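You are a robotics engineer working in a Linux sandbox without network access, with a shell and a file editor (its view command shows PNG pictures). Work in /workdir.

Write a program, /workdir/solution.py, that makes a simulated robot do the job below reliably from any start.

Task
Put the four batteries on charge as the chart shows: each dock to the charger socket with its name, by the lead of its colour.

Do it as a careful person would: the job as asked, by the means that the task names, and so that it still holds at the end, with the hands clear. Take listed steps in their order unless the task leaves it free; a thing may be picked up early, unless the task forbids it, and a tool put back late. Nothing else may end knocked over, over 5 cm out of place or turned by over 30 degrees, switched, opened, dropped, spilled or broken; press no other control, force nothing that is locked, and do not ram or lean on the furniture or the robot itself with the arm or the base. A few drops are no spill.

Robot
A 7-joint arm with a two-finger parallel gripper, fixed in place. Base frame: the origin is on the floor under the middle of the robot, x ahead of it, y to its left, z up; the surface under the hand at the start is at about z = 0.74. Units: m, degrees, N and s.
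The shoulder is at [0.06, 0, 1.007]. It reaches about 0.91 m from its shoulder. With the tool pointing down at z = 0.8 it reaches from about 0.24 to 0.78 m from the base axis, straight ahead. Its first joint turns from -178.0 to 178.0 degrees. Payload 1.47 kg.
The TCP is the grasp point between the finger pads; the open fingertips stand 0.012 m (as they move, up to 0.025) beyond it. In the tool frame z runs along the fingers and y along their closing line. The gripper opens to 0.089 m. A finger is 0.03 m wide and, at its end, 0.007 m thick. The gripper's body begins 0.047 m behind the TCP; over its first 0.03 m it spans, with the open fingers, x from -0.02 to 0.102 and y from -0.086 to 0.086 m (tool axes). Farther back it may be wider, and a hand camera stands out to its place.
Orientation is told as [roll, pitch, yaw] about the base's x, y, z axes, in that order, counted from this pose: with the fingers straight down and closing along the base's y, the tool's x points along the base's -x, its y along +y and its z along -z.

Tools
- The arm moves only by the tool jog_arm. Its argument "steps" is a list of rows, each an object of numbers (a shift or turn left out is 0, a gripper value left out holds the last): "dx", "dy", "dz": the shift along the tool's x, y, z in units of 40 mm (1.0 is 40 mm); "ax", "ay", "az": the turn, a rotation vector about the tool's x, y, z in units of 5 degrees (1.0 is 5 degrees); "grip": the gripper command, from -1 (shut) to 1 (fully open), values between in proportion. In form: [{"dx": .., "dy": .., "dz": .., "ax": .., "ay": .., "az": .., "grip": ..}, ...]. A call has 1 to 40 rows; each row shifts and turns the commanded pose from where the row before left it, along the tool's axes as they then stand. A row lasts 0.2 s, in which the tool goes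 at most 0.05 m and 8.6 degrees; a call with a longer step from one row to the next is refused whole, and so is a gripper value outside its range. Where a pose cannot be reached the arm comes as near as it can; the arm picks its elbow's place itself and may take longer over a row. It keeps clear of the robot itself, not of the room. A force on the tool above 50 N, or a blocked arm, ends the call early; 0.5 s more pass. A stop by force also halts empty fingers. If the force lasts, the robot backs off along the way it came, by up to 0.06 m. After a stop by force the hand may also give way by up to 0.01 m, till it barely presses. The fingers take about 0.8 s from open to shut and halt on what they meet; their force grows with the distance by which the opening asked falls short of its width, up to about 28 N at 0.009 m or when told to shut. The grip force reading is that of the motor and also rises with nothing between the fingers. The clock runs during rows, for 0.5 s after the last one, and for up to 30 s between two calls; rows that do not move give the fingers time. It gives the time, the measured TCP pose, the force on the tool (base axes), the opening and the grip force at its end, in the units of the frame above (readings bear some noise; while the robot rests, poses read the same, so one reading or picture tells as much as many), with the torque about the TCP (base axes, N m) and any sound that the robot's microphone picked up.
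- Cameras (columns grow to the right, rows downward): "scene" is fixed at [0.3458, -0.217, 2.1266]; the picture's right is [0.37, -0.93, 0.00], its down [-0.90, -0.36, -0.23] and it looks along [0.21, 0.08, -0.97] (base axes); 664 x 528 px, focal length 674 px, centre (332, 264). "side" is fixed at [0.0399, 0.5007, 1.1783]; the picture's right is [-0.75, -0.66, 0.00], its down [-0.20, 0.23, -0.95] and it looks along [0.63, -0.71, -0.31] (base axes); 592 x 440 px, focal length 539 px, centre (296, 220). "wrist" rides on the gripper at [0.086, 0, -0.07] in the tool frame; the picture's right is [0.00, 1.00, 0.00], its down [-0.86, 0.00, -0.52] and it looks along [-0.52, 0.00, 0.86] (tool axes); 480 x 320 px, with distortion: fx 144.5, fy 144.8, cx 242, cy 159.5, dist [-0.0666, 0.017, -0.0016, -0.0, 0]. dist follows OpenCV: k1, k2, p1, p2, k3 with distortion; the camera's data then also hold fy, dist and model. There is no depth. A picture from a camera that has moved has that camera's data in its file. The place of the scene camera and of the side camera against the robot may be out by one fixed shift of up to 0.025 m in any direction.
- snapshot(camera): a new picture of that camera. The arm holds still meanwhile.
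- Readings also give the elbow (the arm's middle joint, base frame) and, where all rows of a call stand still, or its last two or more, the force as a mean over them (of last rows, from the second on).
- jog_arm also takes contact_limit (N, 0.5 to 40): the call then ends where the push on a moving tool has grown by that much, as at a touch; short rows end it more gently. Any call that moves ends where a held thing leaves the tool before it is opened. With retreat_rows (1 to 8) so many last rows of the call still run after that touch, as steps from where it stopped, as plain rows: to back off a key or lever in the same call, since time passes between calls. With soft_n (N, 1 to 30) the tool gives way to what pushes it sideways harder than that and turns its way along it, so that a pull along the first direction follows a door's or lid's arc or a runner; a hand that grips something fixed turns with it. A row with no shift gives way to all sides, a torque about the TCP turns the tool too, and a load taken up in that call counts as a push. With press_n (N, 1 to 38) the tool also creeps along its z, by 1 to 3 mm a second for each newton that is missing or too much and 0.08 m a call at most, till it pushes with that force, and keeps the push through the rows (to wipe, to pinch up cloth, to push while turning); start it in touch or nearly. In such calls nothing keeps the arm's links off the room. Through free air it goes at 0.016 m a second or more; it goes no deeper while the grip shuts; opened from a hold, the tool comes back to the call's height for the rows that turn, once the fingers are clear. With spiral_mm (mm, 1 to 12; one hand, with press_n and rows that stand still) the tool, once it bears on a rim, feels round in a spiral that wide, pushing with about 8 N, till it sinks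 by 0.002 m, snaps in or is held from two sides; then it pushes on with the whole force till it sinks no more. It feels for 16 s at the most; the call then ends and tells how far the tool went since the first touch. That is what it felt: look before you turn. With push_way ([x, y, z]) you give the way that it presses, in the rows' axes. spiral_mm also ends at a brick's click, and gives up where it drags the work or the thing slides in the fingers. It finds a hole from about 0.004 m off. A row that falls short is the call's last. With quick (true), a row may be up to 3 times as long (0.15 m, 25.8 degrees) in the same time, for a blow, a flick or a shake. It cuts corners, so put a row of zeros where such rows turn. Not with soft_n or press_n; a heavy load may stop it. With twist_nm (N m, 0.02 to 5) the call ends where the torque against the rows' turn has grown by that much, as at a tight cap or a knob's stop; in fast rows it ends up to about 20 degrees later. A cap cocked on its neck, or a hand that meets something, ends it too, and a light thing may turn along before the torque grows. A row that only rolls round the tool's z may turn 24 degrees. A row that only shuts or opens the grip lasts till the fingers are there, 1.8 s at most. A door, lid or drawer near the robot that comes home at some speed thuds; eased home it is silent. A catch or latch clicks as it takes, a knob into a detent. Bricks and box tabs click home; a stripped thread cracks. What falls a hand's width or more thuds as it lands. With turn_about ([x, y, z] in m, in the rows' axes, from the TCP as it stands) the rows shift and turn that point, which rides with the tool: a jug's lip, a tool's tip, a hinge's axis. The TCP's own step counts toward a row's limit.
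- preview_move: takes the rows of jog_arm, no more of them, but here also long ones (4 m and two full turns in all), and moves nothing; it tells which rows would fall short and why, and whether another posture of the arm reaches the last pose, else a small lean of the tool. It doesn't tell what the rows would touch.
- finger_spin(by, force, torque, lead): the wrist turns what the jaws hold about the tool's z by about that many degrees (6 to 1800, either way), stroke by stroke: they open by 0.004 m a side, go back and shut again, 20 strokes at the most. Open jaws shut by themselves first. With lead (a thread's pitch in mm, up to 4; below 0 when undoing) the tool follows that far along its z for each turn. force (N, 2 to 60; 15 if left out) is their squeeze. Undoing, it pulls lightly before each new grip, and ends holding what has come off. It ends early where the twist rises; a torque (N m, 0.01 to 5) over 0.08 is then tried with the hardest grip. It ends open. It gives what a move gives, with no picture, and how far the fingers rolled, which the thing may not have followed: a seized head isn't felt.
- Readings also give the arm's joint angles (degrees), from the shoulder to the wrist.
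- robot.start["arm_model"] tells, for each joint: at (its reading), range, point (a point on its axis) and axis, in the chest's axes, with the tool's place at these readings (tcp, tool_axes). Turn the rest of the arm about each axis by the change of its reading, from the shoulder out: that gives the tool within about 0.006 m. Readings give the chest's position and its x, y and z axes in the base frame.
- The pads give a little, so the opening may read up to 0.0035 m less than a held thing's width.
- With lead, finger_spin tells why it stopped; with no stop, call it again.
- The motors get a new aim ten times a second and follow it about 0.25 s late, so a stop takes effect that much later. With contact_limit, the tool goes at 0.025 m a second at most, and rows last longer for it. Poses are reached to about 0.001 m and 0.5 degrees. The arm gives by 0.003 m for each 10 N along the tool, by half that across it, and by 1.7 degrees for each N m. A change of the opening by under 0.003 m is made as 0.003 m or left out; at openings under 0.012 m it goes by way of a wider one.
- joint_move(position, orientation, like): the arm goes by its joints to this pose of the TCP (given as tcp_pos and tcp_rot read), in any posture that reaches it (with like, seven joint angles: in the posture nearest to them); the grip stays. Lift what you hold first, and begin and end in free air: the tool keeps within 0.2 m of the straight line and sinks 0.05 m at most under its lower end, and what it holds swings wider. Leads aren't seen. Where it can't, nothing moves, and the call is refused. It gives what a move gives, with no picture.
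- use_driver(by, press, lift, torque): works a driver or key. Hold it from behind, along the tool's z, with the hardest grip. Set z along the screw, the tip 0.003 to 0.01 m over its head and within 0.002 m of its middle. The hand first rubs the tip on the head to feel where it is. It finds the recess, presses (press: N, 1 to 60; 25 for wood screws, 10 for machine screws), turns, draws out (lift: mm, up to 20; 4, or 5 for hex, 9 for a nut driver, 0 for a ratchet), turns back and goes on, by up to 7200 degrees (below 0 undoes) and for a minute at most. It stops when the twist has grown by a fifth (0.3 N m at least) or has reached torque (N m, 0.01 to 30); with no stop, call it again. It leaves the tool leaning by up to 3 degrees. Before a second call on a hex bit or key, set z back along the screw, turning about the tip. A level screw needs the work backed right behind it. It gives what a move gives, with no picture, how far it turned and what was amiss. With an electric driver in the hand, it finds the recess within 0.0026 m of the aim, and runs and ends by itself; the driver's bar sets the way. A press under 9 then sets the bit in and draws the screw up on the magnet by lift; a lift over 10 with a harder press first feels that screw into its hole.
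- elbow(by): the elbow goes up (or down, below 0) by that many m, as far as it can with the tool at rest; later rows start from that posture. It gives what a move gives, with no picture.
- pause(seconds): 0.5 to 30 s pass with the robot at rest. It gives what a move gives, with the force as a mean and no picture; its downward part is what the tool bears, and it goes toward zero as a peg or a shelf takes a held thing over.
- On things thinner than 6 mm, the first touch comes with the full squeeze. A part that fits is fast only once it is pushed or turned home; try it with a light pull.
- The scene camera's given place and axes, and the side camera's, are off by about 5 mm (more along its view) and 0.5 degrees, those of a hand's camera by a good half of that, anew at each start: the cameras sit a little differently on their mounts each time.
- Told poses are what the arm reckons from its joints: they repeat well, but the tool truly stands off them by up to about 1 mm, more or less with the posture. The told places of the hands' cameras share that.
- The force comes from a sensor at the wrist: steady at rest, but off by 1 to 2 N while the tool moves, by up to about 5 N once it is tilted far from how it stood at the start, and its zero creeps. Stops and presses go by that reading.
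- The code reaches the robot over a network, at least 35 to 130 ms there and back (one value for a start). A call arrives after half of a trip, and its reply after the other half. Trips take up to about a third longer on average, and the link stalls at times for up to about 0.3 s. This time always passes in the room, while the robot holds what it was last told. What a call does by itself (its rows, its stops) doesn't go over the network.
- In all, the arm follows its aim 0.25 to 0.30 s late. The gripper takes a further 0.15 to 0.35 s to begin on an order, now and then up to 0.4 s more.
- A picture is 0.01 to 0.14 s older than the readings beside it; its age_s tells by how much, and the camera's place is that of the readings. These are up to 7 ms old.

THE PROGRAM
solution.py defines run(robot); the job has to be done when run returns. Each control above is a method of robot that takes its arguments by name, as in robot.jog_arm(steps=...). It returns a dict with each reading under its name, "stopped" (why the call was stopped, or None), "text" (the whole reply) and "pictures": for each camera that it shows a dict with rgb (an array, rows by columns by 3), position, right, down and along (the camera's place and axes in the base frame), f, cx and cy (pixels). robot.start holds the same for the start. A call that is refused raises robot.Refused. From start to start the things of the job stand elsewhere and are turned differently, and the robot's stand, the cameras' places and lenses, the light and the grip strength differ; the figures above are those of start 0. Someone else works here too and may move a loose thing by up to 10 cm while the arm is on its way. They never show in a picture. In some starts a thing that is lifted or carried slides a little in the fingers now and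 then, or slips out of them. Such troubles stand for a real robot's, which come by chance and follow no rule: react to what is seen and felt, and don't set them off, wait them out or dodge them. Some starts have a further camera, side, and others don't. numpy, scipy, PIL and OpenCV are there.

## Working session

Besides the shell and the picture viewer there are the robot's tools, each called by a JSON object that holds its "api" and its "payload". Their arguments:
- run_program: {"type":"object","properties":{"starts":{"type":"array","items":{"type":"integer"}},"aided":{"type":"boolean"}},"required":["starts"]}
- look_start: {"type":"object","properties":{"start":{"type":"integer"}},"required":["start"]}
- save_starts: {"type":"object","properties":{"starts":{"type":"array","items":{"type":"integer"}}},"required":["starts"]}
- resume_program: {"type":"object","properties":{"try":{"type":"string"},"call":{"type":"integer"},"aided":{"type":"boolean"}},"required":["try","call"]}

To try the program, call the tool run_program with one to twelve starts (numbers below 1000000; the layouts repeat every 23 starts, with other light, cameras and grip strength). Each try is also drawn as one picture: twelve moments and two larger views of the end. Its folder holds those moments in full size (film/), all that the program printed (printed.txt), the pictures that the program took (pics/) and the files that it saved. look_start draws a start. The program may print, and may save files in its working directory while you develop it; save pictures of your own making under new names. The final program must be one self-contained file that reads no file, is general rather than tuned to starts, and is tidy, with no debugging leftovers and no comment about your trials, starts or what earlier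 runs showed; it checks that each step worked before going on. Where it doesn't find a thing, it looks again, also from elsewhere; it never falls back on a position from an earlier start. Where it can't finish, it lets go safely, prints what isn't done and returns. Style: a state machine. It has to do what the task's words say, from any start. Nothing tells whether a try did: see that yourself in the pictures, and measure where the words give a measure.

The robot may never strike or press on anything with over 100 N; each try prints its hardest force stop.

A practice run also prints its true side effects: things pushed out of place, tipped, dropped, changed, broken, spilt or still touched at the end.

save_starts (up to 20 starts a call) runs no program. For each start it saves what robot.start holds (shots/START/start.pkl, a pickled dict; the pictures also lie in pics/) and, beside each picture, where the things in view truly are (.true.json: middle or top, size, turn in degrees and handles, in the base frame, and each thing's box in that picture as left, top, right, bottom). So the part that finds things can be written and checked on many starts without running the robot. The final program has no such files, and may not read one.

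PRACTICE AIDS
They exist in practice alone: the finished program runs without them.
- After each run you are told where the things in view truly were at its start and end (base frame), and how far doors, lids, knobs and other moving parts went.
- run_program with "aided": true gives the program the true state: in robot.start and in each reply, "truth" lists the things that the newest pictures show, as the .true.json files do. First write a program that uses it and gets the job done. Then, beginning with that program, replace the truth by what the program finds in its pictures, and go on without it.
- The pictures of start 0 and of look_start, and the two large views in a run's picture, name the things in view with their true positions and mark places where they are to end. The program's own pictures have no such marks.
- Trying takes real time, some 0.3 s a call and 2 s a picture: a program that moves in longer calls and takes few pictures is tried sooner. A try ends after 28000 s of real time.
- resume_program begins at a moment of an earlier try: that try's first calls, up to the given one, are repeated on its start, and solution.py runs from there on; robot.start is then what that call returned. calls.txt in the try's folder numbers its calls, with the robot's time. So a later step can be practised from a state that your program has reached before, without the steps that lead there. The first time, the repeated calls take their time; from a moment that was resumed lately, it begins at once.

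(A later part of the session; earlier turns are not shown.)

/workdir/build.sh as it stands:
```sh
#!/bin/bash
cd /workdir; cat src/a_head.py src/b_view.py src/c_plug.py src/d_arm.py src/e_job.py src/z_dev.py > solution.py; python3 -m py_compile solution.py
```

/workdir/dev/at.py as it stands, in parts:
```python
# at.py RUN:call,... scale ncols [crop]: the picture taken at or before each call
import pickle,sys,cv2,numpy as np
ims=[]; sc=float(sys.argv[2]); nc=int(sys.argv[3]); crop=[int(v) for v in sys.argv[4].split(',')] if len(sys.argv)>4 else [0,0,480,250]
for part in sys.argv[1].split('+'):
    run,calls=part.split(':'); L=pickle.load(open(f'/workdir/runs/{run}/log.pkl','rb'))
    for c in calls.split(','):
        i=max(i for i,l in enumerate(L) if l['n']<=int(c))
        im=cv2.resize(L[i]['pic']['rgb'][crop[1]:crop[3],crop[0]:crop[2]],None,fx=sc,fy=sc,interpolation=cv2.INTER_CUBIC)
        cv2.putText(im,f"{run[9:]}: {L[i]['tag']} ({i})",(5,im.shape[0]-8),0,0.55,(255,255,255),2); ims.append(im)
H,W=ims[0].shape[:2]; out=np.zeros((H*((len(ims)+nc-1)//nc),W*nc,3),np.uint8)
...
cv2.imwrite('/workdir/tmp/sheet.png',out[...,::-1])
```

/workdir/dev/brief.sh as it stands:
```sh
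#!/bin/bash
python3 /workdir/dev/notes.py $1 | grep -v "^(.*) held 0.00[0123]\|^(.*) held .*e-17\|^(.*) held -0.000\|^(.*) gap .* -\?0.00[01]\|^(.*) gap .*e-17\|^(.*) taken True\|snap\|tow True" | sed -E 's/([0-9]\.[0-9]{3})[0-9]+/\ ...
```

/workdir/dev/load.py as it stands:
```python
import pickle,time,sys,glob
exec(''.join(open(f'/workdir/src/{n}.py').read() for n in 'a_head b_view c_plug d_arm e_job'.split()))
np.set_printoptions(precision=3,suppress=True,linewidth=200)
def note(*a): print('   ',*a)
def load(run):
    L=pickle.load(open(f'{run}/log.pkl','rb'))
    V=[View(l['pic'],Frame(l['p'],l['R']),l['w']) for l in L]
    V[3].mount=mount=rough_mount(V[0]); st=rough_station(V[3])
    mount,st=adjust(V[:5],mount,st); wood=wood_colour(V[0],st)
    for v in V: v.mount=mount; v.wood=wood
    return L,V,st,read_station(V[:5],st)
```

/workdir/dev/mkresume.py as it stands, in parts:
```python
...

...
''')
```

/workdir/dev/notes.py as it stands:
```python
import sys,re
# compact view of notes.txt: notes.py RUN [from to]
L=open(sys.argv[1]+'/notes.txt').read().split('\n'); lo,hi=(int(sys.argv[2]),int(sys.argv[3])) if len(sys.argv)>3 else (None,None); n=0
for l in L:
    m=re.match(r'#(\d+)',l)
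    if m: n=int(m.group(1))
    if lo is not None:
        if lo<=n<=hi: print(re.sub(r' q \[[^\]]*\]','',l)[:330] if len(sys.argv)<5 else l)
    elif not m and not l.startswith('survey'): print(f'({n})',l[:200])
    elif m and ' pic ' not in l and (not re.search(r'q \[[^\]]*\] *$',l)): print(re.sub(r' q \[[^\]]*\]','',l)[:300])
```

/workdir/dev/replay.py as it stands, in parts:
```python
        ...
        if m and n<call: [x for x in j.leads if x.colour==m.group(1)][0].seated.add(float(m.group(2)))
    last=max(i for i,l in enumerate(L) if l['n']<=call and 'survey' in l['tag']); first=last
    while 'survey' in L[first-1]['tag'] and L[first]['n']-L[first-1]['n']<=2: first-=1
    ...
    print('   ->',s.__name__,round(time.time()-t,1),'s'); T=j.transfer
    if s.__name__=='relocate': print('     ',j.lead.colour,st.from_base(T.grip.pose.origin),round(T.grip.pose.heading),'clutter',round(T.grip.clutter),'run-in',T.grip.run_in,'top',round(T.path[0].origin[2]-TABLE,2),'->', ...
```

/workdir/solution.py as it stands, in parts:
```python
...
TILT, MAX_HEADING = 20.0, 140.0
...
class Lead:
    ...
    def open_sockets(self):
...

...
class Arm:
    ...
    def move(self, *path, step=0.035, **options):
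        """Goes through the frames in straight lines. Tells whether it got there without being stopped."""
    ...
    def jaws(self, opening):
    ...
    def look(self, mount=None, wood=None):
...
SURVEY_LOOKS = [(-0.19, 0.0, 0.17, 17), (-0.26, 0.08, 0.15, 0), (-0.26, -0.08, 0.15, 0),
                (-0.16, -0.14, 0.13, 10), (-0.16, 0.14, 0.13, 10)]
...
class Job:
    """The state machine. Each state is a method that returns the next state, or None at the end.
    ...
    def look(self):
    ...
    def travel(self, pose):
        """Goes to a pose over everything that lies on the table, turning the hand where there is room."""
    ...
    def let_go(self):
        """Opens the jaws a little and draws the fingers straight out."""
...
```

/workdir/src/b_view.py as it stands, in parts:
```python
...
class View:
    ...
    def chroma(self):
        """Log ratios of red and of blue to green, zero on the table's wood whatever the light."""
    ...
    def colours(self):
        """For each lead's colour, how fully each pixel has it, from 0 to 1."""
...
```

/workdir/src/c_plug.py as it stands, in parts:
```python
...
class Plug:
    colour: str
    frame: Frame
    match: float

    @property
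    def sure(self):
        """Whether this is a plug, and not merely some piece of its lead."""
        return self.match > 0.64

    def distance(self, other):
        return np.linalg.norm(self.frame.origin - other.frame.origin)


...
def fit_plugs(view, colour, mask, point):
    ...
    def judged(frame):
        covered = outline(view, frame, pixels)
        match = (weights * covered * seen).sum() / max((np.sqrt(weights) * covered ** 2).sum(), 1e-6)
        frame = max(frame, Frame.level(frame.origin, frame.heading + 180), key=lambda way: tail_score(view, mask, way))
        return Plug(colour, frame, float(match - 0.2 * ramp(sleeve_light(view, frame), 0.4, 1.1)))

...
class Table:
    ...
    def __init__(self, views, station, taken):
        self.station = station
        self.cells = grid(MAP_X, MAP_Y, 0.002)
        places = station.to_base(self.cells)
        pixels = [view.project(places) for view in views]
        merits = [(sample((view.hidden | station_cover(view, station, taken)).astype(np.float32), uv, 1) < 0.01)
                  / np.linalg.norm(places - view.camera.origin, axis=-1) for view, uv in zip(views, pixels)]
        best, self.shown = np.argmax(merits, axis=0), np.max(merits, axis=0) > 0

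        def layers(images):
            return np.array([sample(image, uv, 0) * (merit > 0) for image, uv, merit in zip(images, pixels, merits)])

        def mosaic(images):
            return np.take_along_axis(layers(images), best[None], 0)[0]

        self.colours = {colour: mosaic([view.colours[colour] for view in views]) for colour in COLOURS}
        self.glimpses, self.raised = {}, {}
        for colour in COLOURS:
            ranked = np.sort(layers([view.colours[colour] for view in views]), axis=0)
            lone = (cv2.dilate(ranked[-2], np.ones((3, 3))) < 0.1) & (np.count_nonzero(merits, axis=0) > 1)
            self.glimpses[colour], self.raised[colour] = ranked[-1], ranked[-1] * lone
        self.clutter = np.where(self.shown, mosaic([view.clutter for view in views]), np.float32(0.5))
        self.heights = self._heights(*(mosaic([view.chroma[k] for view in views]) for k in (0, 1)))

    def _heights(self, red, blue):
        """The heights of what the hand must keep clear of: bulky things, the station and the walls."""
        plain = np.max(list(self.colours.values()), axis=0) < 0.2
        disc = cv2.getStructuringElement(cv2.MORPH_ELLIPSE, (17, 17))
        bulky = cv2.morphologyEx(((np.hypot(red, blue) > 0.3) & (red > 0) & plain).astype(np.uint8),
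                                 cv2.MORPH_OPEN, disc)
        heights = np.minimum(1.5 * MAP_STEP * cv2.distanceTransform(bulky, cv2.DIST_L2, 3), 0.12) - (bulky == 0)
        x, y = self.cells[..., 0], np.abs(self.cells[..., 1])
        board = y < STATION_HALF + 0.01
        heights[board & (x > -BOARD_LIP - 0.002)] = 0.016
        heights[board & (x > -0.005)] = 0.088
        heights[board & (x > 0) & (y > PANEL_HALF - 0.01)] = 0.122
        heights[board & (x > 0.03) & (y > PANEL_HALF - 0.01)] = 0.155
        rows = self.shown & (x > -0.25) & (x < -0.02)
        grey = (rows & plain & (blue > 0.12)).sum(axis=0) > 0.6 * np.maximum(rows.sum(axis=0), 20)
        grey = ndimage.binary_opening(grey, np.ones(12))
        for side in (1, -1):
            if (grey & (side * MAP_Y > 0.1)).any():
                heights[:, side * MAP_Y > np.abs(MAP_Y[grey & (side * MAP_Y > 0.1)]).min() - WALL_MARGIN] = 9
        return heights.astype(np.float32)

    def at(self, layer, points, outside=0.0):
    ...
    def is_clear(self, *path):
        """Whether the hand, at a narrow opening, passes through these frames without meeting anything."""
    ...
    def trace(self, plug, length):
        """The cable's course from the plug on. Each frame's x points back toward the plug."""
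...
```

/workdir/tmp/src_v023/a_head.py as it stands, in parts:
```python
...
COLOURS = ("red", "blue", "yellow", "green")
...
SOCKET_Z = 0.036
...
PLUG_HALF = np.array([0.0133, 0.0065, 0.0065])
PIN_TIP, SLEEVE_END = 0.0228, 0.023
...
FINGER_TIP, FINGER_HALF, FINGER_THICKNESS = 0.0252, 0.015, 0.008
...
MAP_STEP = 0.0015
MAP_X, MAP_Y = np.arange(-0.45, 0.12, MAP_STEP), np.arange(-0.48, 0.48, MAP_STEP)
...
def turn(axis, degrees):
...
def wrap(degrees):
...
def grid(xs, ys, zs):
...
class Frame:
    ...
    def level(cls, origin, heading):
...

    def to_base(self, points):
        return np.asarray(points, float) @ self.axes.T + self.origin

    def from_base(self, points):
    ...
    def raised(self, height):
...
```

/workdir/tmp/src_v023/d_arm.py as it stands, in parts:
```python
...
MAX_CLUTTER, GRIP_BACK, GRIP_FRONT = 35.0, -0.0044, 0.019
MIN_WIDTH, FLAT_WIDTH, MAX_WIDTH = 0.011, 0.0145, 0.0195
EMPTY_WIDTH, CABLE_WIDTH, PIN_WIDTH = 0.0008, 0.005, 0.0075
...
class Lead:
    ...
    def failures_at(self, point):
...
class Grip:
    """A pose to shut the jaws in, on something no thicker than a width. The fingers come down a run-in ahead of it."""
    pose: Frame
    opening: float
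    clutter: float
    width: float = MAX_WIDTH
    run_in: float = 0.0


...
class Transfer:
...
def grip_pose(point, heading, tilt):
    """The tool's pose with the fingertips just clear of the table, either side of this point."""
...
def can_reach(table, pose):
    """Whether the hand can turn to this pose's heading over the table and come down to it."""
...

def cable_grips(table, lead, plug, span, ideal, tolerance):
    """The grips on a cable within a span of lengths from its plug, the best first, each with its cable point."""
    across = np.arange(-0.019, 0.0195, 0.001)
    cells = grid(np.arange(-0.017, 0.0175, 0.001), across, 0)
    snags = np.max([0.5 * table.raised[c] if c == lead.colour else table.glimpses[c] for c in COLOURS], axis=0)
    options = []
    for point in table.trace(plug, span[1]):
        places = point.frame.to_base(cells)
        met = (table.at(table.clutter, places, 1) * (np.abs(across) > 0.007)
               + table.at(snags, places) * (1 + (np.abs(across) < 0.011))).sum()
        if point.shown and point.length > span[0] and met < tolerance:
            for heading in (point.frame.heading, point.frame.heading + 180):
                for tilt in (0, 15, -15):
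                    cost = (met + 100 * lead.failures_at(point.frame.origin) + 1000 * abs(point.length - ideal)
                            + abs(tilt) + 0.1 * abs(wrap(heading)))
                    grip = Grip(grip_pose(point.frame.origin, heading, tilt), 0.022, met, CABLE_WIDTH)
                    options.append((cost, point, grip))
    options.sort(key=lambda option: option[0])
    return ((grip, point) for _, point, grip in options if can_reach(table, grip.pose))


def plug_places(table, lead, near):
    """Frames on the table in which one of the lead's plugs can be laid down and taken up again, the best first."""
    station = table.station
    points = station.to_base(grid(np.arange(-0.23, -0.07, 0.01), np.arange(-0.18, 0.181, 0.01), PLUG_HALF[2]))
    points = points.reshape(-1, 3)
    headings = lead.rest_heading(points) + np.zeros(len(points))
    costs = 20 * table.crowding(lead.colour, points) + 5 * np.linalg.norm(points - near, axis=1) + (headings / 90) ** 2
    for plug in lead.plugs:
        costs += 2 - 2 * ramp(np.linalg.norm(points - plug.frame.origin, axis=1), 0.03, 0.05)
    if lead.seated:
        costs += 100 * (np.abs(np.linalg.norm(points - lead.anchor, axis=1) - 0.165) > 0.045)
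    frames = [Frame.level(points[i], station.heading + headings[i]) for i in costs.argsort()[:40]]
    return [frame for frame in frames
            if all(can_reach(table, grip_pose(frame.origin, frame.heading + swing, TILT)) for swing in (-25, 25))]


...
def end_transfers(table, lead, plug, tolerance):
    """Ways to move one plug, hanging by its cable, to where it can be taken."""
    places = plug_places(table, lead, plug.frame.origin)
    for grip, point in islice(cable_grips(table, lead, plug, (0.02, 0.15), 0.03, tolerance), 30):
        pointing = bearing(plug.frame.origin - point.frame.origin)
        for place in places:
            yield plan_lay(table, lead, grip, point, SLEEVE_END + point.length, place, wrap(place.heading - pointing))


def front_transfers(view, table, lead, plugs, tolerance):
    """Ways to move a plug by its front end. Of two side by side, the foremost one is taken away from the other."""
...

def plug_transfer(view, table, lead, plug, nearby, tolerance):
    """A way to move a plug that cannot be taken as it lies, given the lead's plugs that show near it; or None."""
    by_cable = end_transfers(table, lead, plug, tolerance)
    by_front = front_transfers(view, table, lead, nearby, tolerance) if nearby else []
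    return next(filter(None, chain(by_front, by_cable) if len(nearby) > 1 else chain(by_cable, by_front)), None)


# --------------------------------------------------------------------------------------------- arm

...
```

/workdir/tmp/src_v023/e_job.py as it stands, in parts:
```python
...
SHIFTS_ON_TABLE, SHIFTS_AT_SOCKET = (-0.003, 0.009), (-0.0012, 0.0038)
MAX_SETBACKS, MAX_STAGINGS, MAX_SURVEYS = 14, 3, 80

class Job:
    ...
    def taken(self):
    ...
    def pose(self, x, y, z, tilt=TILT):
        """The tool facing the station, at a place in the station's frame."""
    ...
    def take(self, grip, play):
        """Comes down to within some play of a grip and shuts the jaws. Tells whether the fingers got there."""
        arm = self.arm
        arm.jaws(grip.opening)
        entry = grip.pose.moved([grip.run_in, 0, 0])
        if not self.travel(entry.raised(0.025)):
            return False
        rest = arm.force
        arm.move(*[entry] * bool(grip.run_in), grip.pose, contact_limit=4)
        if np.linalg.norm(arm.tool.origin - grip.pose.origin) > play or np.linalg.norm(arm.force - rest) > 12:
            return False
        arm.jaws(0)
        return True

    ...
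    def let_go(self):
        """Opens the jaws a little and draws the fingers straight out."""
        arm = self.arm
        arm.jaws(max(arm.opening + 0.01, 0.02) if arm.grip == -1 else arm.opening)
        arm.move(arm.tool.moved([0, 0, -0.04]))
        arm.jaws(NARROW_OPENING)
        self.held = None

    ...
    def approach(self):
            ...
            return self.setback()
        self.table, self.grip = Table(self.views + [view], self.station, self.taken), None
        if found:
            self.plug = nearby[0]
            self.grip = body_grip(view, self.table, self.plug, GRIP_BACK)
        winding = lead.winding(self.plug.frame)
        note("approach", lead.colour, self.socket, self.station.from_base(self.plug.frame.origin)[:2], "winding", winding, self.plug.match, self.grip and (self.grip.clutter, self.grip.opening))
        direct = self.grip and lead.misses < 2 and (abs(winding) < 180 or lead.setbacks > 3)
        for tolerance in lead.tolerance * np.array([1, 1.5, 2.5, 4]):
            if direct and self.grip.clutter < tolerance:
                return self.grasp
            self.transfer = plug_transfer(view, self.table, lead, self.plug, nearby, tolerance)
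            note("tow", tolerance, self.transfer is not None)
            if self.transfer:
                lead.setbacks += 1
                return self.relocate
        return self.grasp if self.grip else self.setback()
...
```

View /workdir/tmp/sheet.png

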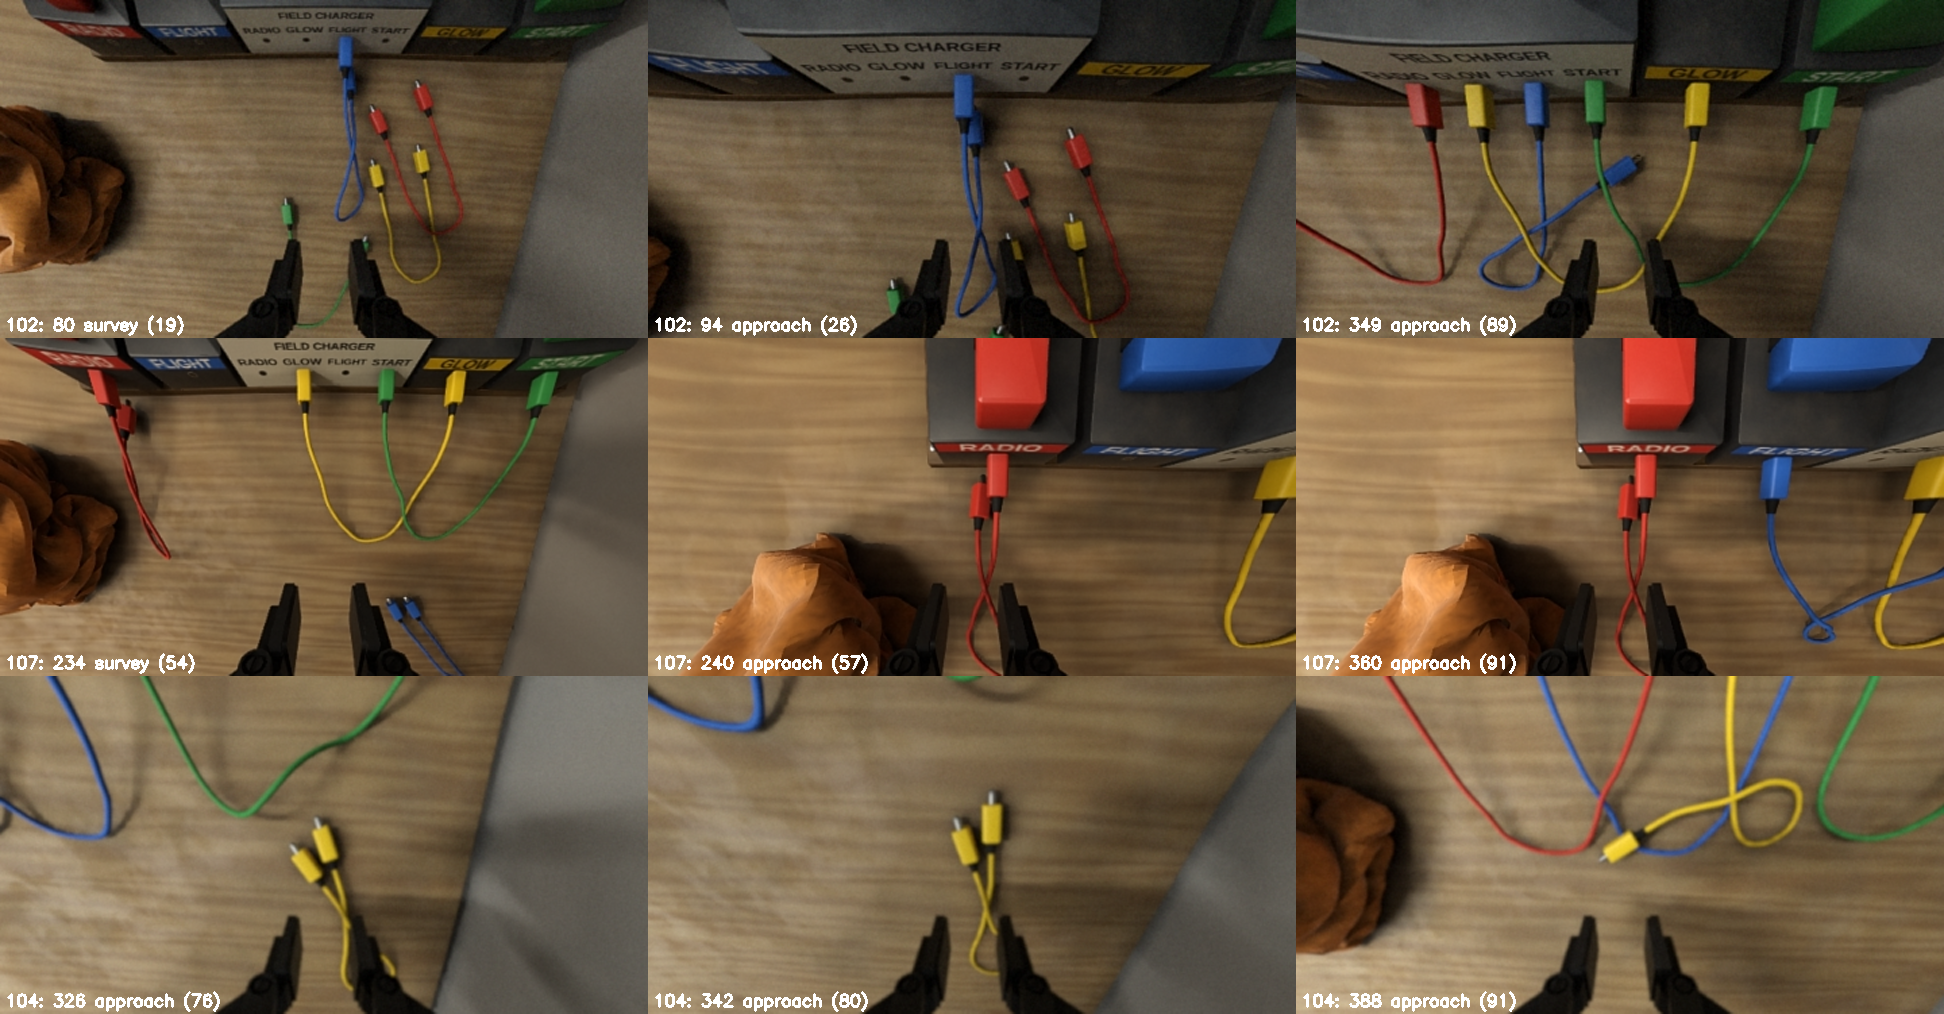

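```bash
cd /workdir; export OMP_NUM_THREADS=1; cp -r src tmp/src_v024; python3 - <<'EOF'
p='src/d_arm.py'; s=open(p).read()
old=s[s.index("def cable_grips("):s.index("def plug_places(")]
new='''def cable_grips(table, lead, plug, span, ideal, tolerance):
    """The grips on a cable within a span of lengths from its plug, the best first, each with its cable point."""
    across = np.arange(-0.019, 0.0195, 0.001)
    cells, apart = grid(np.arange(-0.017, 0.0175, 0.001), across, 0), np.abs(across)
    snags = np.max([0.5 * table.raised[c] if c == lead.colour else table.glimpses[c] for c in COLOURS], axis=0)
    options = []
    for point, (opening, risk) in product(table.trace(plug, span[1]), ((0.022, 0), (0.014, 20))):
        places = point.frame.to_base(cells)
        met = (table.at(table.clutter, places, 1) * (apart > opening / 2 - 0.0035)
               + table.at(snags, places) * (1 + (apart < opening / 2)))
        met = risk + met[:, apart < opening / 2 + FINGER_THICKNESS + 0.0005].sum()
        if point.shown and point.length > span[0] and met < tolerance:
            for heading, tilt in product((point.frame.heading, point.frame.heading + 180), (0, 15, -15)):
                cost = (met + 100 * lead.failures_at(point.frame.origin) + 1000 * abs(point.length - ideal)
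                        + abs(tilt) + 0.1 * abs(wrap(heading)))
                grip = Grip(grip_pose(point.frame.origin, heading, tilt), opening, met, CABLE_WIDTH)
                options.append((cost, point, grip))
    options.sort(key=lambda option: option[0])
    return ((grip, point) for _, point, grip in options if can_reach(table, grip.pose))


'''
s=s.replace(old,new)
s=s.replace('''    """Ways to move one plug, hanging by its cable, to where it can be taken."""
''','''    """Ways to move one plug, hanging by its cable, to where it can be taken. Its cable tells which way it points."""
    plug = max(plug, Plug(plug.colour, plug.frame.reversed, plug.match), key=lambda way: len(table.trace(way, 0.06)))
''')
open(p,'w').write(s)
p='src/a_head.py'; s=open(p).read()
s=s.replace('''    def to_base(self, points):''','''    @property
    def reversed(self):
        return Frame(self.origin, self.axes @ turn("z", 180))

    def to_base(self, points):''')
open(p,'w').write(s)
p='src/c_plug.py'; s=open(p).read()
s=s.replace("max(frame, Frame.level(frame.origin, frame.heading + 180), key=","max(frame, frame.reversed, key=")
open(p,'w').write(s)
p='src/e_job.py'; s=open(p).read()
s=s.replace("np.array([1, 1.5, 2.5, 4])","np.array([1, 1.5, 2.5, 4, 8])")
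s=s.replace("MAX_SURVEYS = 14, 3, 80","MAX_SURVEYS = 20, 3, 80")
open(p,'w').write(s)
EOF
sed -i "s/'run-in',T.grip.run_in/'opening',T.grip.opening/" dev/replay.py; ./build.sh; (python3 dev/replay.py runs/024_start102 84 92 347; python3 dev/replay.py runs/024_start107 238 358; python3 dev/replay.py runs/021_start29 346) 2>&1 | grep -v "survey\|touch" | cut -c1-200
```

```text
== 84
    approach: not found blue
== 92
    approach: not found blue
== 347
    approach blue 0.129 [-0.057 -0.077] winding 303.0700712754445 1.010878115208607 (np.float32(93.8888), 0.019)
    tow 35.0 True
   -> relocate 1.9 s
      blue [-0.083 -0.037  0.027] -57 clutter 25 opening 0.022 top 0.14 -> [-0.12   0.123  0.029] 35
== 238
    approach red 0.06 [-0.028  0.23 ] winding -348.63313046259447 0.8118581637370998 None
    tow 35.0 False
    tow 52.5 False
    tow 87.5 False
    tow 140.0 False
    tow 280.0 True
   -> relocate 3.7 s
      red [-0.133  0.215  0.026] 11 clutter 222 opening 0.014 top 0.2 -> [-0.162  0.17   0.028] -38
== 358
    approach red 0.06 [-0.028  0.23 ] winding -350.40374844294223 0.8540386209977693 None
    tow 35.0 False
    tow 52.5 False
    tow 87.5 False
    tow 140.0 False
    tow 280.0 True
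   -> relocate 2.1 s
      red [-0.133  0.215  0.026] 10 clutter 210 opening 0.014 top 0.2 -> [-0.168  0.227  0.028] -63
== 346
    approach yellow -0.129 [-0.055 -0.029] winding -52.231176102083836 1.0800387580309776 (np.float32(107.95187), 0.019)
    tow 35.0 False
    tow 52.5 False
    tow 87.5 False
   -> grasp 2.1 s
```

```bash
cd /workdir; export OMP_NUM_THREADS=1; sed -i "s/^    last=max/    for x in j.leads: x.misses=int(__import__('os').environ.get('MISS',0))\n    last=max/" dev/replay.py; cat > tmp/q2.py <<'EOF'
import sys
run,call,out=sys.argv[1:4]
sys.argv=['x',run,call]
exec(open('/workdir/dev/replay.py').read())
T=j.table; c=j.lead.colour
snags = np.max([0.5 * T.raised[k] if k == c else T.glimpses[k] for k in COLOURS], axis=0)
x,y,_=st.from_base(j.plug.frame.origin)
im=np.stack([snags,T.colours[c],T.clutter],-1); im=(np.clip(im,0,1)*255).astype(np.uint8)
S=5; im=cv2.resize(im,None,fx=S,fy=S,interpolation=cv2.INTER_NEAREST)
def px(p):
    l=st.from_base(p); return (int((l[1]-MAP_Y[0])/MAP_STEP*S+S/2),int((l[0]-MAP_X[0])/MAP_STEP*S+S/2))
for way in (j.plug.frame,j.plug.frame.reversed):
    for p in T.trace(Plug(c,way,1),0.15): cv2.circle(im,px(p.frame.origin),2,(255,255,255),-1)
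if j.transfer: cv2.circle(im,px(j.transfer.grip.pose.origin),8,(255,0,255),2)
a=px(st.to_base([-0.2,y-0.07,0])); b=px(st.to_base([0.0,y+0.07,0]))
cv2.imwrite(out,im[a[1]:b[1],a[0]:b[0]][::-1,::-1])
EOF
MISS=1 python3 tmp/q2.py runs/024_start102 92 tmp/a.png | tail -5 | cut -c1-200; python3 tmp/q2.py runs/024_start107 238 tmp/b.png >/dev/null; python3 -c "
import cv2,numpy as np
a,b=cv2.imread('/workdir/tmp/a.png'),cv2.imread('/workdir/tmp/b.png'); h=min(len(a),len(b)); cv2.imwrite('/workdir/tmp/sheet.png',np.hstack([a[:h],b[:h]]))"
```

```text
    tow 87.5 False
    tow 140.0 False
    tow 280.0 True
   -> relocate 5.3 s
      blue [-0.156 -0.023  0.027] -15 clutter 187 opening 0.014 top 0.19 -> [-0.153  0.025  0.029] 30
```

View /workdir/tmp/sheet.png

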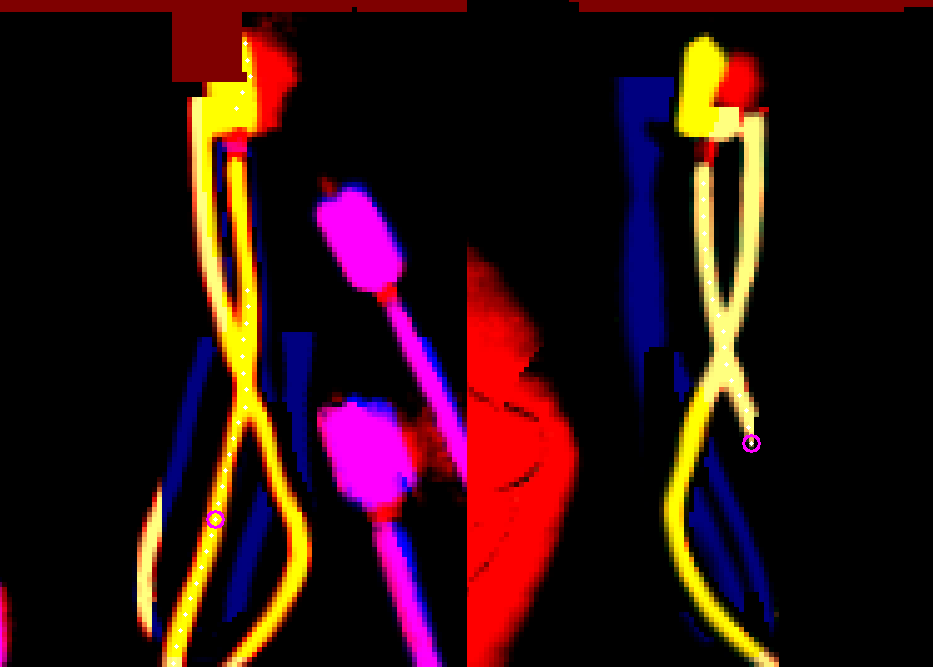

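```bash
cd /workdir; export OMP_NUM_THREADS=1; grep -A3 "^gap blue -0.02" runs/024_start102/notes.txt | cut -c1-80 | head -4;  grep -A3 "^gap red 0.217" runs/024_start107/notes.txt | cut -c1-80 | head -4; python3 dev/mkresume.py runs/024_start102
```

```text
gap blue -0.02 0.0004
#79 move t165 [0.5263 -0.0883 0.909] [0 17.2 -179.8] F [-0.2 -0.2 -0.3] w 0.0299
#80 pic 19 look<look<survey
#81 move t168 [0.4564 -0.0087 0.8905] [-0.4 -0.2 -180] F [-0.2 0.1 -0.1] w 0.029
gap red 0.217 -2.949e-17
#233 move t464 [0.5258 -0.1401 0.9095] [0.2 17.3 -179.8] F [0.7 0.1 0] w 0.0301 
#234 pic 54 look<look<survey
#235 move t467 [0.4551 -0.0594 0.89] [0.1 -0.1 179.8] F [-0.2 0.1 -0.3] w 0.0301
```

{"api": "resume_program", "payload": {"try": "024_start102", "call": 79}}

```text
start 102: the program ran to its end; ended at 935 s after 445 calls; force stops 0; side effects: none; picture: runs/025_start102/film.png
truly, at the start (base frame, m): red lead middle [0.565, -0.228, 0.744]; red plug middle [0.643, -0.153, 0.746], turned -62.0 degrees; red plug middle [0.671, -0.207, 0.746], turned -63.0 degrees; blue lead middle [0.555, 0.08, 0.743]; blue plug middle [0.648, 0.135, 0.746], turned -75.0 degrees; blue plug middle [0.663, 0.077, 0.746], turned -75.0 degrees; yellow lead middle [0.489, -0.215, 0.743]; yellow plug middle [0.578, -0.154, 0.746], turned -72.0 degrees; yellow plug middle [0.597, -0.211, 0.746], turned -72.0 degrees; green lead middle [0.515, -0.005, 0.743]; green plug middle [0.623, -0.001, 0.746], turned -104.0 degrees; green plug middle [0.608, -0.059, 0.746], turned -104.0 degrees
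truly, at the end (base frame, m): red lead middle [0.604, 0.048, 0.758]; red plug middle [0.701, 0.127, 0.776], turned -89.0 degrees; red plug middle [0.701, -0.029, 0.776], turned -91.0 degrees; blue lead middle [0.606, -0.029, 0.776]; blue plug middle [0.7, -0.109, 0.776], turned 89.0 degrees; blue plug middle [0.7, 0.039, 0.776], turned 90.0 degrees; yellow lead middle [0.606, -0.145, 0.763]; yellow plug middle [0.702, -0.07, 0.776], turned -90.0 degrees; yellow plug middle [0.702, -0.218, 0.776], turned -91.0 degrees; green lead middle [0.606, -0.229, 0.758]; green plug middle [0.701, -0.15, 0.776], turned -90.0 degrees; green plug middle [0.702, -0.306, 0.776], turned -91.0 degrees; orange t-shirt middle [0.557, 0.274, 0.777], its own corners (two of the hem, then the upper outer ends) [[0.577, 0.219, 0.743], [0.54, 0.273, 0.741], [0.574, 0.367, 0.741], [0.607, 0.295, 0.741]], the middle of its top edge [0.574, 0.313, 0.793], 17% lying open
All four docks are connected.
```

```bash
cd /workdir; ./build.sh; dev/brief.sh runs/025_start102 140 | grep -v "touch\|held\|tow .* False\|gap\|push .* home" | head -50; grep -A2 "^taken" runs/025_start102/notes.txt | cut -c1-150 | grep -v jaws | head -40
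```

```text
(10) approach: not found blue
(18) approach blue 0.129 [-0.060 -0.027] winding 182.5 0.855 None
(18) tow 360 True
(18) relocate blue [-0.113 -0.031 0.026] 2.62 231.3 top 0.141 to [-0.119 0.054 0.028] 40.57
#21 move t196 [0.601 -0.119 0.766] [0 -0.1 -177.5] F [-0.3 0 0.1] w 0.022 0.1  1: the force on the tool changed by as much as was asked; 
#23 move t200 [0.610 -0.118 0.807] [0.1 0.3 -177.5] F [1.5 0.9 -1.7] w 0.004 27.1  2: the force on the tool changed by as much as was asked;
(27) not arrived
(35) approach: not found blue
(43) approach blue 0.129 [-0.155 -0.032] winding 1.243 0.673 None
(43) tow 187.5 True
(43) relocate blue [-0.058 -0.035 0.029] 1.362 170.5 top 0.194 to [-0.159 0.003 0.031] -124.5
#46 move t236 [0.657 -0.123 0.780] [0 14.8 -178.5] F [-2.7 -0.4 -0.3] w 0.013 0.2  1: the force on the tool changed by as much as was asked;
(46) taken False 0.013
(49) not arrived
(55) stage yellow for red True
(55) relocate yellow [-0.287 -0.124 0.026] 55.47 3.331 top 0.236 to [-0.373 0.16 0.028] 90.12
(72) approach red 0.217 [-0.072 -0.063] winding 25.88 1.073 [0.963 0.028]
(105) approach red 0.06 [-0.097 -0.053] winding -63.13 1.079 [0 0.028]
(139) approach green -0.217 [-0.236 -0.049] winding -21.55 1.003 [1.41 0.028]
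(171) approach green -0.06 [-0.171 0.024] winding 66.21 0.759 [51.05 0.019]
(171) tow 35 True
(171) relocate green [-0.189 -0.035 0.026] 84.33 1.837 top 0.151 to [-0.143 -0.135 0.028] 57.89
(187) approach green -0.06 [-0.112 -0.088] winding 61.67 1.056 [0.214 0.028]
(223) approach yellow -0.129 [-0.19 0.110] winding -15.55 1.001 [2.302 0.028]
(258) approach yellow 0.02 [-0.181 0.089] winding 89.65 1.002 [1.247 0.028]
(293) approach blue 0.129 [-0.112 -0.047] winding 194.8 0.616 None
(293) tow 760 True
(293) relocate blue [-0.038 -0.011 0.029] -3.061 532.4 top 0.184 to [-0.158 -0.046 0.031] -124.8
(295) taken False 0.013
(298) not arrived
(310) approach blue 0.129 [-0.103 -0.040] winding 192.5 0.581 None
(310) tow 460 True
(310) relocate blue [-0.031 -0.015 0.029] 0.633 294.4 top 0.179 to [-0.151 -0.028 0.031] -124.1
(312) taken False 0.014
(315) not arrived
(328) approach blue 0.129 [-0.033 -0.050] winding 109.9 0.586 None
(328) tow 135 True
(328) relocate blue [-0.137 -0.054 0.026] 20.07 59.1 top 0.182 to [-0.161 0.022 0.028] 55.48
#333 move t742 [0.615 -0.130 0.885] [0 0 -160] F [1.8 0.6 -3.5] w 0.003 26.5  5: the force on the tool changed by as much as was asked; 
(337) not arrived
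(345) approach blue 0.129 [-0.058 -0.016] winding 148.5 0.796 None
(345) tow 155 True
(345) relocate blue [-0.187 -0.028 0.026] -61.38 128.3 top 0.162 to [-0.146 0.023 0.028] -31.6
(349) taken False 0
(352) not arrived
(360) approach blue 0.129 [-0.067 -0.011] winding 149.4 0.742 None
(360) tow 175 True
(360) relocate blue [-0.176 0.003 0.026] 23.5 163.6 top 0.192 to [-0.169 0.072 0.028] 66.27
#363 move t792 [0.539 -0.085 0.769] [-0.1 0.3 -156.5] F [-0.3 0.4 0.9] w 0.022 0  1: the force on the tool changed by as much as was asked; 
(364) taken False 0
taken True 0.0037
#23 move t200 [0.6104 -0.1183 0.8076] [0.1 0.3 -177.5] F [1.5 0.9 -1.7] w 0.0041 27.1 q [-11 28 0 105 0 45 -14 -0.04] stopped in row 2: the force on t
#24 move t202 [0.6089 -0.1191 0.7679] [0.1 0.3 -177.5] F [-1.1 0 0.1] w 0.0037 26.6 q [-11 32 0 106 0 40 -14 -0.04] 
--
taken False 0.0136
#48 move t238 [0.6469 -0.1227 0.8194] [0.1 15 -178.5] F [-0.2 0 -0.2] w 0.0136 0.1 q [-11 26 0 111 8 27 -20 -0.04] 
--
taken True 0.0037
#60 move t290 [0.3428 0.0709 0.7672] [-0.1 0 -90.1] F [-0.2 0.5 0.8] w 0.0037 26.7 q [6 -6 7 165 2 21 -77 0.01] 
--
taken True 0.0027
#176 move t502 [0.5735 -0.2245 0.7684] [-0.2 -0.2 -122.1] F [0 0.3 -0.1] w 0.0027 26.8 q [-18 33 -6 106 4 41 -84 -0.07] 
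--
taken False 0.0139
#297 move t689 [0.667 -0.0988 0.8325] [-0.1 15.1 176.7] F [0.1 0 -0.2] w 0.0139 0.1 q [0 28 -9 107 12 30 -14 -0.01] 
--
taken False 0.0143
#314 move t712 [0.6737 -0.1029 0.833] [0 14.9 -179.4] F [0 -0.1 0] w 0.0139 0 q [1 29 -12 105 16 32 -22 -0.01] 
--
taken True 0.0031
#333 move t742 [0.6152 -0.1302 0.8858] [0 0 -160] F [1.8 0.6 -3.5] w 0.0031 26.5 q [-7 23 -7 99 3 57 -35 -0.03] stopped in row 5: the force on the too
#334 move t748 [0.6145 -0.1303 0.7681] [-0.1 -0.1 -160] F [-0.3 0.1 -0.2] w 0.0031 27.2 q [-8 34 -5 104 5 41 -36 -0.03] 
--
taken False 0
#351 move t773 [0.5278 -0.1179 0.8063] [0 0.1 118.5] F [0.2 0.4 -0.1] w 0.0201 0.1 q [-2 16 -11 125 5 38 43 -0.02] 
--
taken False 0
#366 move t796 [0.5386 -0.0855 0.809] [0 -0.2 -156.5] F [-0.3 0.2 -0.4] w 0.0201 0 q [-7 16 -2 124 1 39 -34 -0.02] 
--
taken True 0.0024
#388 move t843 [0.5647 0.0006 0.7689] [0.1 -0.2 -129.9] F [1.1 -0.1 1.5] w 0.0031 25.5 q [-3 24 3 120 -3 35 -47 -0.01] 
--
taken True 0.0031
#404 move t879 [0.5925 0.0093 0.7723] [0.2 15.2 -141.2] F [1 -0.6 1.7] w 0.0031 27.4 q [-17 25 16 125 8 19 -49 -0.04] 
```

```bash
cd /workdir; export OMP_NUM_THREADS=1; cat > dev/sweep_test.py <<'EOF'

def _test(self):
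    self.prepare_()
    lead = [l for l in self.leads if len(l.seated) == 1][0]
    y = min(lead.seated); side = np.sign(lead.open_sockets[0] - y); arm = self.arm
    def g(x, yy, h): return grip_pose(self.station.to_base([x, yy, 0]), self.station.heading + h, TILT)
    arm.jaws(0.026)
    a = g(X0, y, 0)
    self.travel(a.raised(0.04)); arm.move(a, contact_limit=4)
    arm.jaws(GAP); self.look()
    arm.move(g(X1, y + side * DY, 0), contact_limit=5); self.look()
    self.let_go()
    self.travel(self.pose(-0.12, y + side * 0.03, 0.085)); self.look()
    self.travel(self.pose(*SURVEY_LOOKS[0])); self.look()
Job.prepare_ = _prepare
Job.prepare = _test
EOF
python3 dev/mkresume.py runs/024_start102; cat dev/sweep_test.py >> solution.py; echo "X0, X1, DY, GAP = -0.075, -0.11, 0.09, 0.0125" >> solution.py
```

```text
(no output)
```

{"api": "resume_program", "payload": {"try": "024_start102", "call": 79}}

```text
start 102: the program ran to its end; ended at 185 s after 16 calls; force stops 0; side effects: none; picture: runs/026_start102/film.png
truly, at the start (base frame, m): red lead middle [0.565, -0.228, 0.744]; red plug middle [0.643, -0.153, 0.746], turned -62.0 degrees; red plug middle [0.671, -0.207, 0.746], turned -63.0 degrees; blue lead middle [0.555, 0.08, 0.743]; blue plug middle [0.648, 0.135, 0.746], turned -75.0 degrees; blue plug middle [0.663, 0.077, 0.746], turned -75.0 degrees; yellow lead middle [0.489, -0.215, 0.743]; yellow plug middle [0.578, -0.154, 0.746], turned -72.0 degrees; yellow plug middle [0.597, -0.211, 0.746], turned -72.0 degrees; green lead middle [0.515, -0.005, 0.743]; green plug middle [0.623, -0.001, 0.746], turned -104.0 degrees; green plug middle [0.608, -0.059, 0.746], turned -104.0 degrees
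truly, at the end (base frame, m): red lead middle [0.565, -0.228, 0.744]; red plug middle [0.643, -0.153, 0.746], turned -62.0 degrees; red plug middle [0.671, -0.207, 0.746], turned -63.0 degrees; blue lead middle [0.599, -0.056, 0.756]; blue plug middle [0.701, -0.109, 0.776], turned 86.0 degrees; blue plug middle [0.608, -0.132, 0.748], turned -2.0 degrees; yellow lead middle [0.489, -0.215, 0.743]; yellow plug middle [0.578, -0.154, 0.746], turned -72.0 degrees; yellow plug middle [0.597, -0.211, 0.746], turned -72.0 degrees; green lead middle [0.405, -0.066, 0.743]; green plug middle [0.529, -0.039, 0.746], turned -85.0 degrees; green plug middle [0.477, -0.139, 0.746], turned -106.0 degrees; orange t-shirt middle [0.557, 0.274, 0.777], its own corners (two of the hem, then the upper outer ends) [[0.577, 0.219, 0.743], [0.54, 0.273, 0.741], [0.574, 0.367, 0.741], [0.607, 0.295, 0.741]], the middle of its top edge [0.574, 0.313, 0.793], 17% lying open
```

```bash
cd /workdir; cut -c1-120 runs/026_start102/notes.txt | grep move; python3 dev/at.py 026_start102:7,9,14,16 1.3 2
```

```text
#1 move t166 [0.526 -0.0884 0.9098] [-0.2 16.7 179.7] F [-0.3 0 -0.1] w 0.0299 0.1 q [-14 -4 2 137 7 30 -16 -0] 
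#4 move t169 [0.6334 -0.1081 0.8098] [-0.1 20.1 -179.8] F [-0.4 -0.1 -0.3] w 0.0258 0 q [-14 24 3 120 9 15 -20 -0.04] 
#5 move t172 [0.6322 -0.1084 0.7695] [-0.1 20.1 -179.8] F [-0.6 -0.1 0.8] w 0.0258 0.1 q [-15 29 4 120 9 10 -21 -0.05] s
#8 move t178 [0.5976 -0.0184 0.7696] [0.2 19.8 -179.9] F [0.5 -1.4 0] w 0.0122 0.5 q [0 24 -1 130 8 5 -8 -0] 
#11 move t180 [0.5831 -0.0183 0.8059] [0.2 19.7 -179.8] F [0.6 -1.6 -0.9] w 0.0122 1 q [2 16 -3 134 6 9 -7 0] 
#13 move t183 [0.5957 -0.0778 0.8243] [0 20.1 179.9] F [-0.3 0.3 -0.2] w 0.0303 0.1 q [-5 16 -2 129 13 14 -19 -0.01] 
#15 move t185 [0.5259 -0.0897 0.9089] [0 17.3 -180] F [-0.3 0.2 -0.2] w 0.0303 0.1 q [-5 -4 -6 138 6 29 -16 -0.01] 
```

View /workdir/tmp/sheet.png

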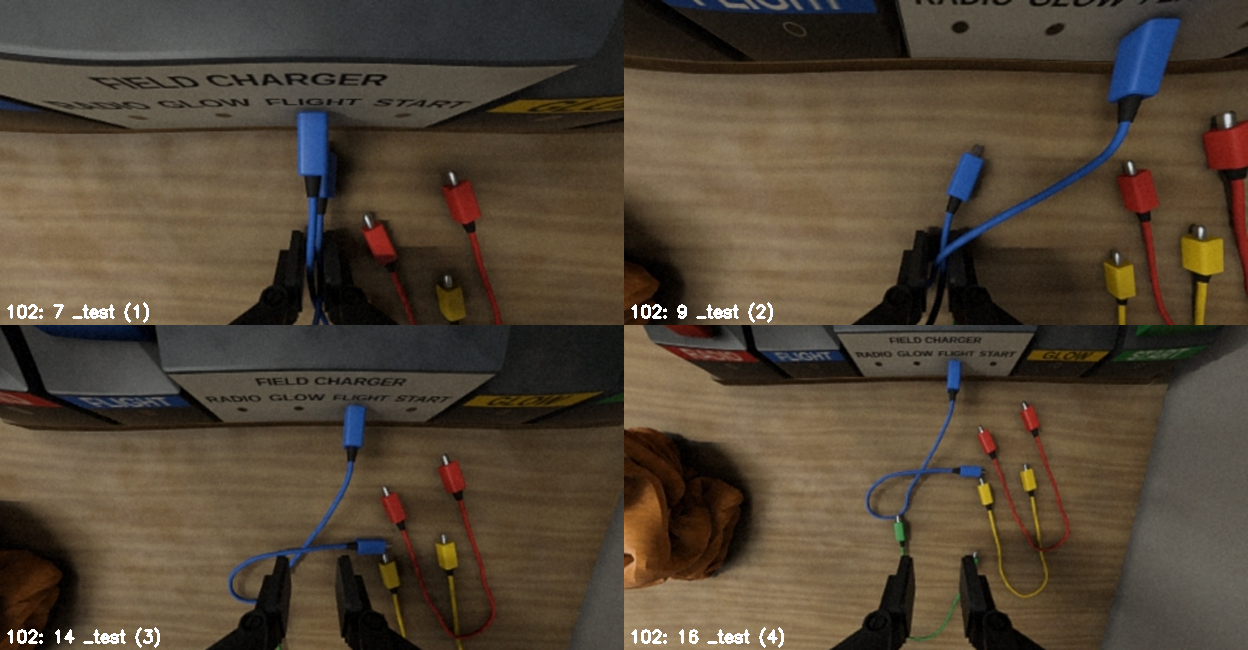

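```bash
cd /workdir; export OMP_NUM_THREADS=1; python3 - <<'EOF'
p='src/d_arm.py'; s=open(p).read()
s=s.replace('''    """A pose to shut the jaws in, on something no thicker than a width. The fingers come down a run-in ahead of it."""
    pose: Frame
    opening: float
    clutter: float
    width: float = MAX_WIDTH
    run_in: float = 0.0
''','''    """The fingers come down at an opening, a run-in ahead of the pose, and shut to a gap on less than a width."""
    pose: Frame
    opening: float
    clutter: float
    width: float = MAX_WIDTH
    run_in: float = 0.0
    gap: float = 0.0
''')
old=s[s.index("def plug_transfer("):s.index("# --------------------------------------------------------------------------------------------- arm")]
new='''def sweep_transfers(table, lead, plug, tolerance):
    """Ways to draw a plug out from under its lead's seated end, with both strands running loosely through the jaws."""
    station = table.station
    for socket in lead.seated:
        side = np.sign(lead.open_sockets[0] - socket)
        start, end = (grip_pose(station.to_base([x, socket + side * y, 0]), station.heading, TILT)
                      for x, y in ((-0.075, 0), (-0.11, 0.09)))
        grip = Grip(start, 0.026, 1.5 * MAX_CLUTTER + 100 * lead.failures_at(start.origin), gap=0.0125)
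        if abs(station.from_base(plug.frame.origin)[1] - socket) < 0.03 and grip.clutter < tolerance:
            yield Transfer(grip, [end]) if can_reach(table, start) and table.is_clear(start, end) else None


def plug_transfer(view, table, lead, plug, nearby, tolerance):
    """A way to move a plug that cannot be taken as it lies, given the lead's plugs that show near it; or None."""
    by_cable = end_transfers(table, lead, plug, tolerance)
    by_front = front_transfers(view, table, lead, nearby, tolerance) if nearby else []
    ways = (by_front, by_cable) if len(nearby) > 1 else (by_cable, by_front)
    return next(filter(None, chain(*ways, sweep_transfers(table, lead, plug, tolerance))), None)


'''
s=s.replace(old,new)
open(p,'w').write(s)
p='src/e_job.py'; s=open(p).read()
s=s.replace('''        arm.jaws(0)
        return True''','''        arm.jaws(grip.gap)
        return True''')
s=s.replace("arm.jaws(max(arm.opening + 0.01, 0.02) if arm.grip == -1 else arm.opening)","arm.jaws(max(arm.opening + 0.01 * (arm.grip == -1), 0.02))")
open(p,'w').write(s)
p='src/c_plug.py'; s=open(p).read()
s=s.replace("self.heights = self._heights(*(mosaic([view.chroma[k] for view in views]) for k in (0, 1)))","self.heights = self._heights(*(mosaic([view.chroma[k] for view in views]) for k in (0, 1)), taken)")
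s=s.replace('''    def _heights(self, red, blue):
        """The heights of what the hand must keep clear of: bulky things, the station and the walls."""''','''    def _heights(self, red, blue, taken):
        """The heights of what the hand must keep clear of: bulky things, the station, its plugs and the walls."""''')
s=s.replace('''        heights[board & (x > -0.005)] = 0.088
''','''        for socket in taken:
            heights[(x > -PLUG_HALF[0] - SLEEVE_END) & (np.abs(MAP_Y - socket) < 0.021)] = SOCKET_Z + PLUG_HALF[2]
        heights[board & (x > -0.005)] = 0.088
''')
open(p,'w').write(s)
EOF
./build.sh; (MISS=1 python3 dev/replay.py runs/024_start102 92 347; python3 dev/replay.py runs/024_start107 238 358; python3 dev/replay.py runs/021_start29 176 204) 2>&1 | grep -v "survey\|touch\|False" | cut -c1-150; python3 dev/mkresume.py runs/024_start107
```

```text
== 92
    approach blue 0.129 [-0.06  -0.028] winding 183.05783503733565 0.8171287834962941 None
    tow 87.5 True
   -> relocate 5.4 s
      blue [-0.084 -0.02   0.03 ] 0 clutter 52 opening 0.026 top 0.03 -> [-0.119  0.07   0.03 ] 0
== 347
    approach blue 0.129 [-0.057 -0.077] winding 303.0700712754445 1.010878115208607 None
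    tow 35.0 True
   -> relocate 2.0 s
      blue [-0.083 -0.037  0.027] -57 clutter 25 opening 0.022 top 0.14 -> [-0.12   0.123  0.029] 35
== 238
    approach red 0.06 [-0.028  0.23 ] winding -348.63313046259447 0.8118581637370998 None
    tow 87.5 True
   -> relocate 3.8 s
      red [-0.084  0.217  0.03 ] 0 clutter 52 opening 0.026 top 0.03 -> [-0.119  0.127  0.03 ] 0
== 358
    approach red 0.06 [-0.028  0.23 ] winding -350.40374844294223 0.8540386209977693 None
    tow 87.5 True
   -> relocate 2.0 s
      red [-0.084  0.217  0.03 ] 0 clutter 52 opening 0.026 top 0.03 -> [-0.119  0.127  0.03 ] 0
== 176
    approach yellow -0.129 [-0.068 -0.033] winding -63.10620482256522 1.082410657395718 (np.float32(81.40796), 0.019)
    tow 35.0 True
   -> relocate 4.0 s
      yellow [-0.063 -0.042  0.03 ] -63 clutter 0 opening 0.028 top 0.07 -> [-0.072 -0.097  0.031] -42
== 204
    approach yellow -0.129 [-0.06  -0.028] winding -55.892407962389626 1.0797015708716529 (np.float32(96.05877), 0.019)
    tow 35.0 True
   -> relocate 4.0 s
      yellow [-0.055 -0.037  0.03 ] -56 clutter 1 opening 0.025 top 0.07 -> [-0.073 -0.098  0.031] -42
```

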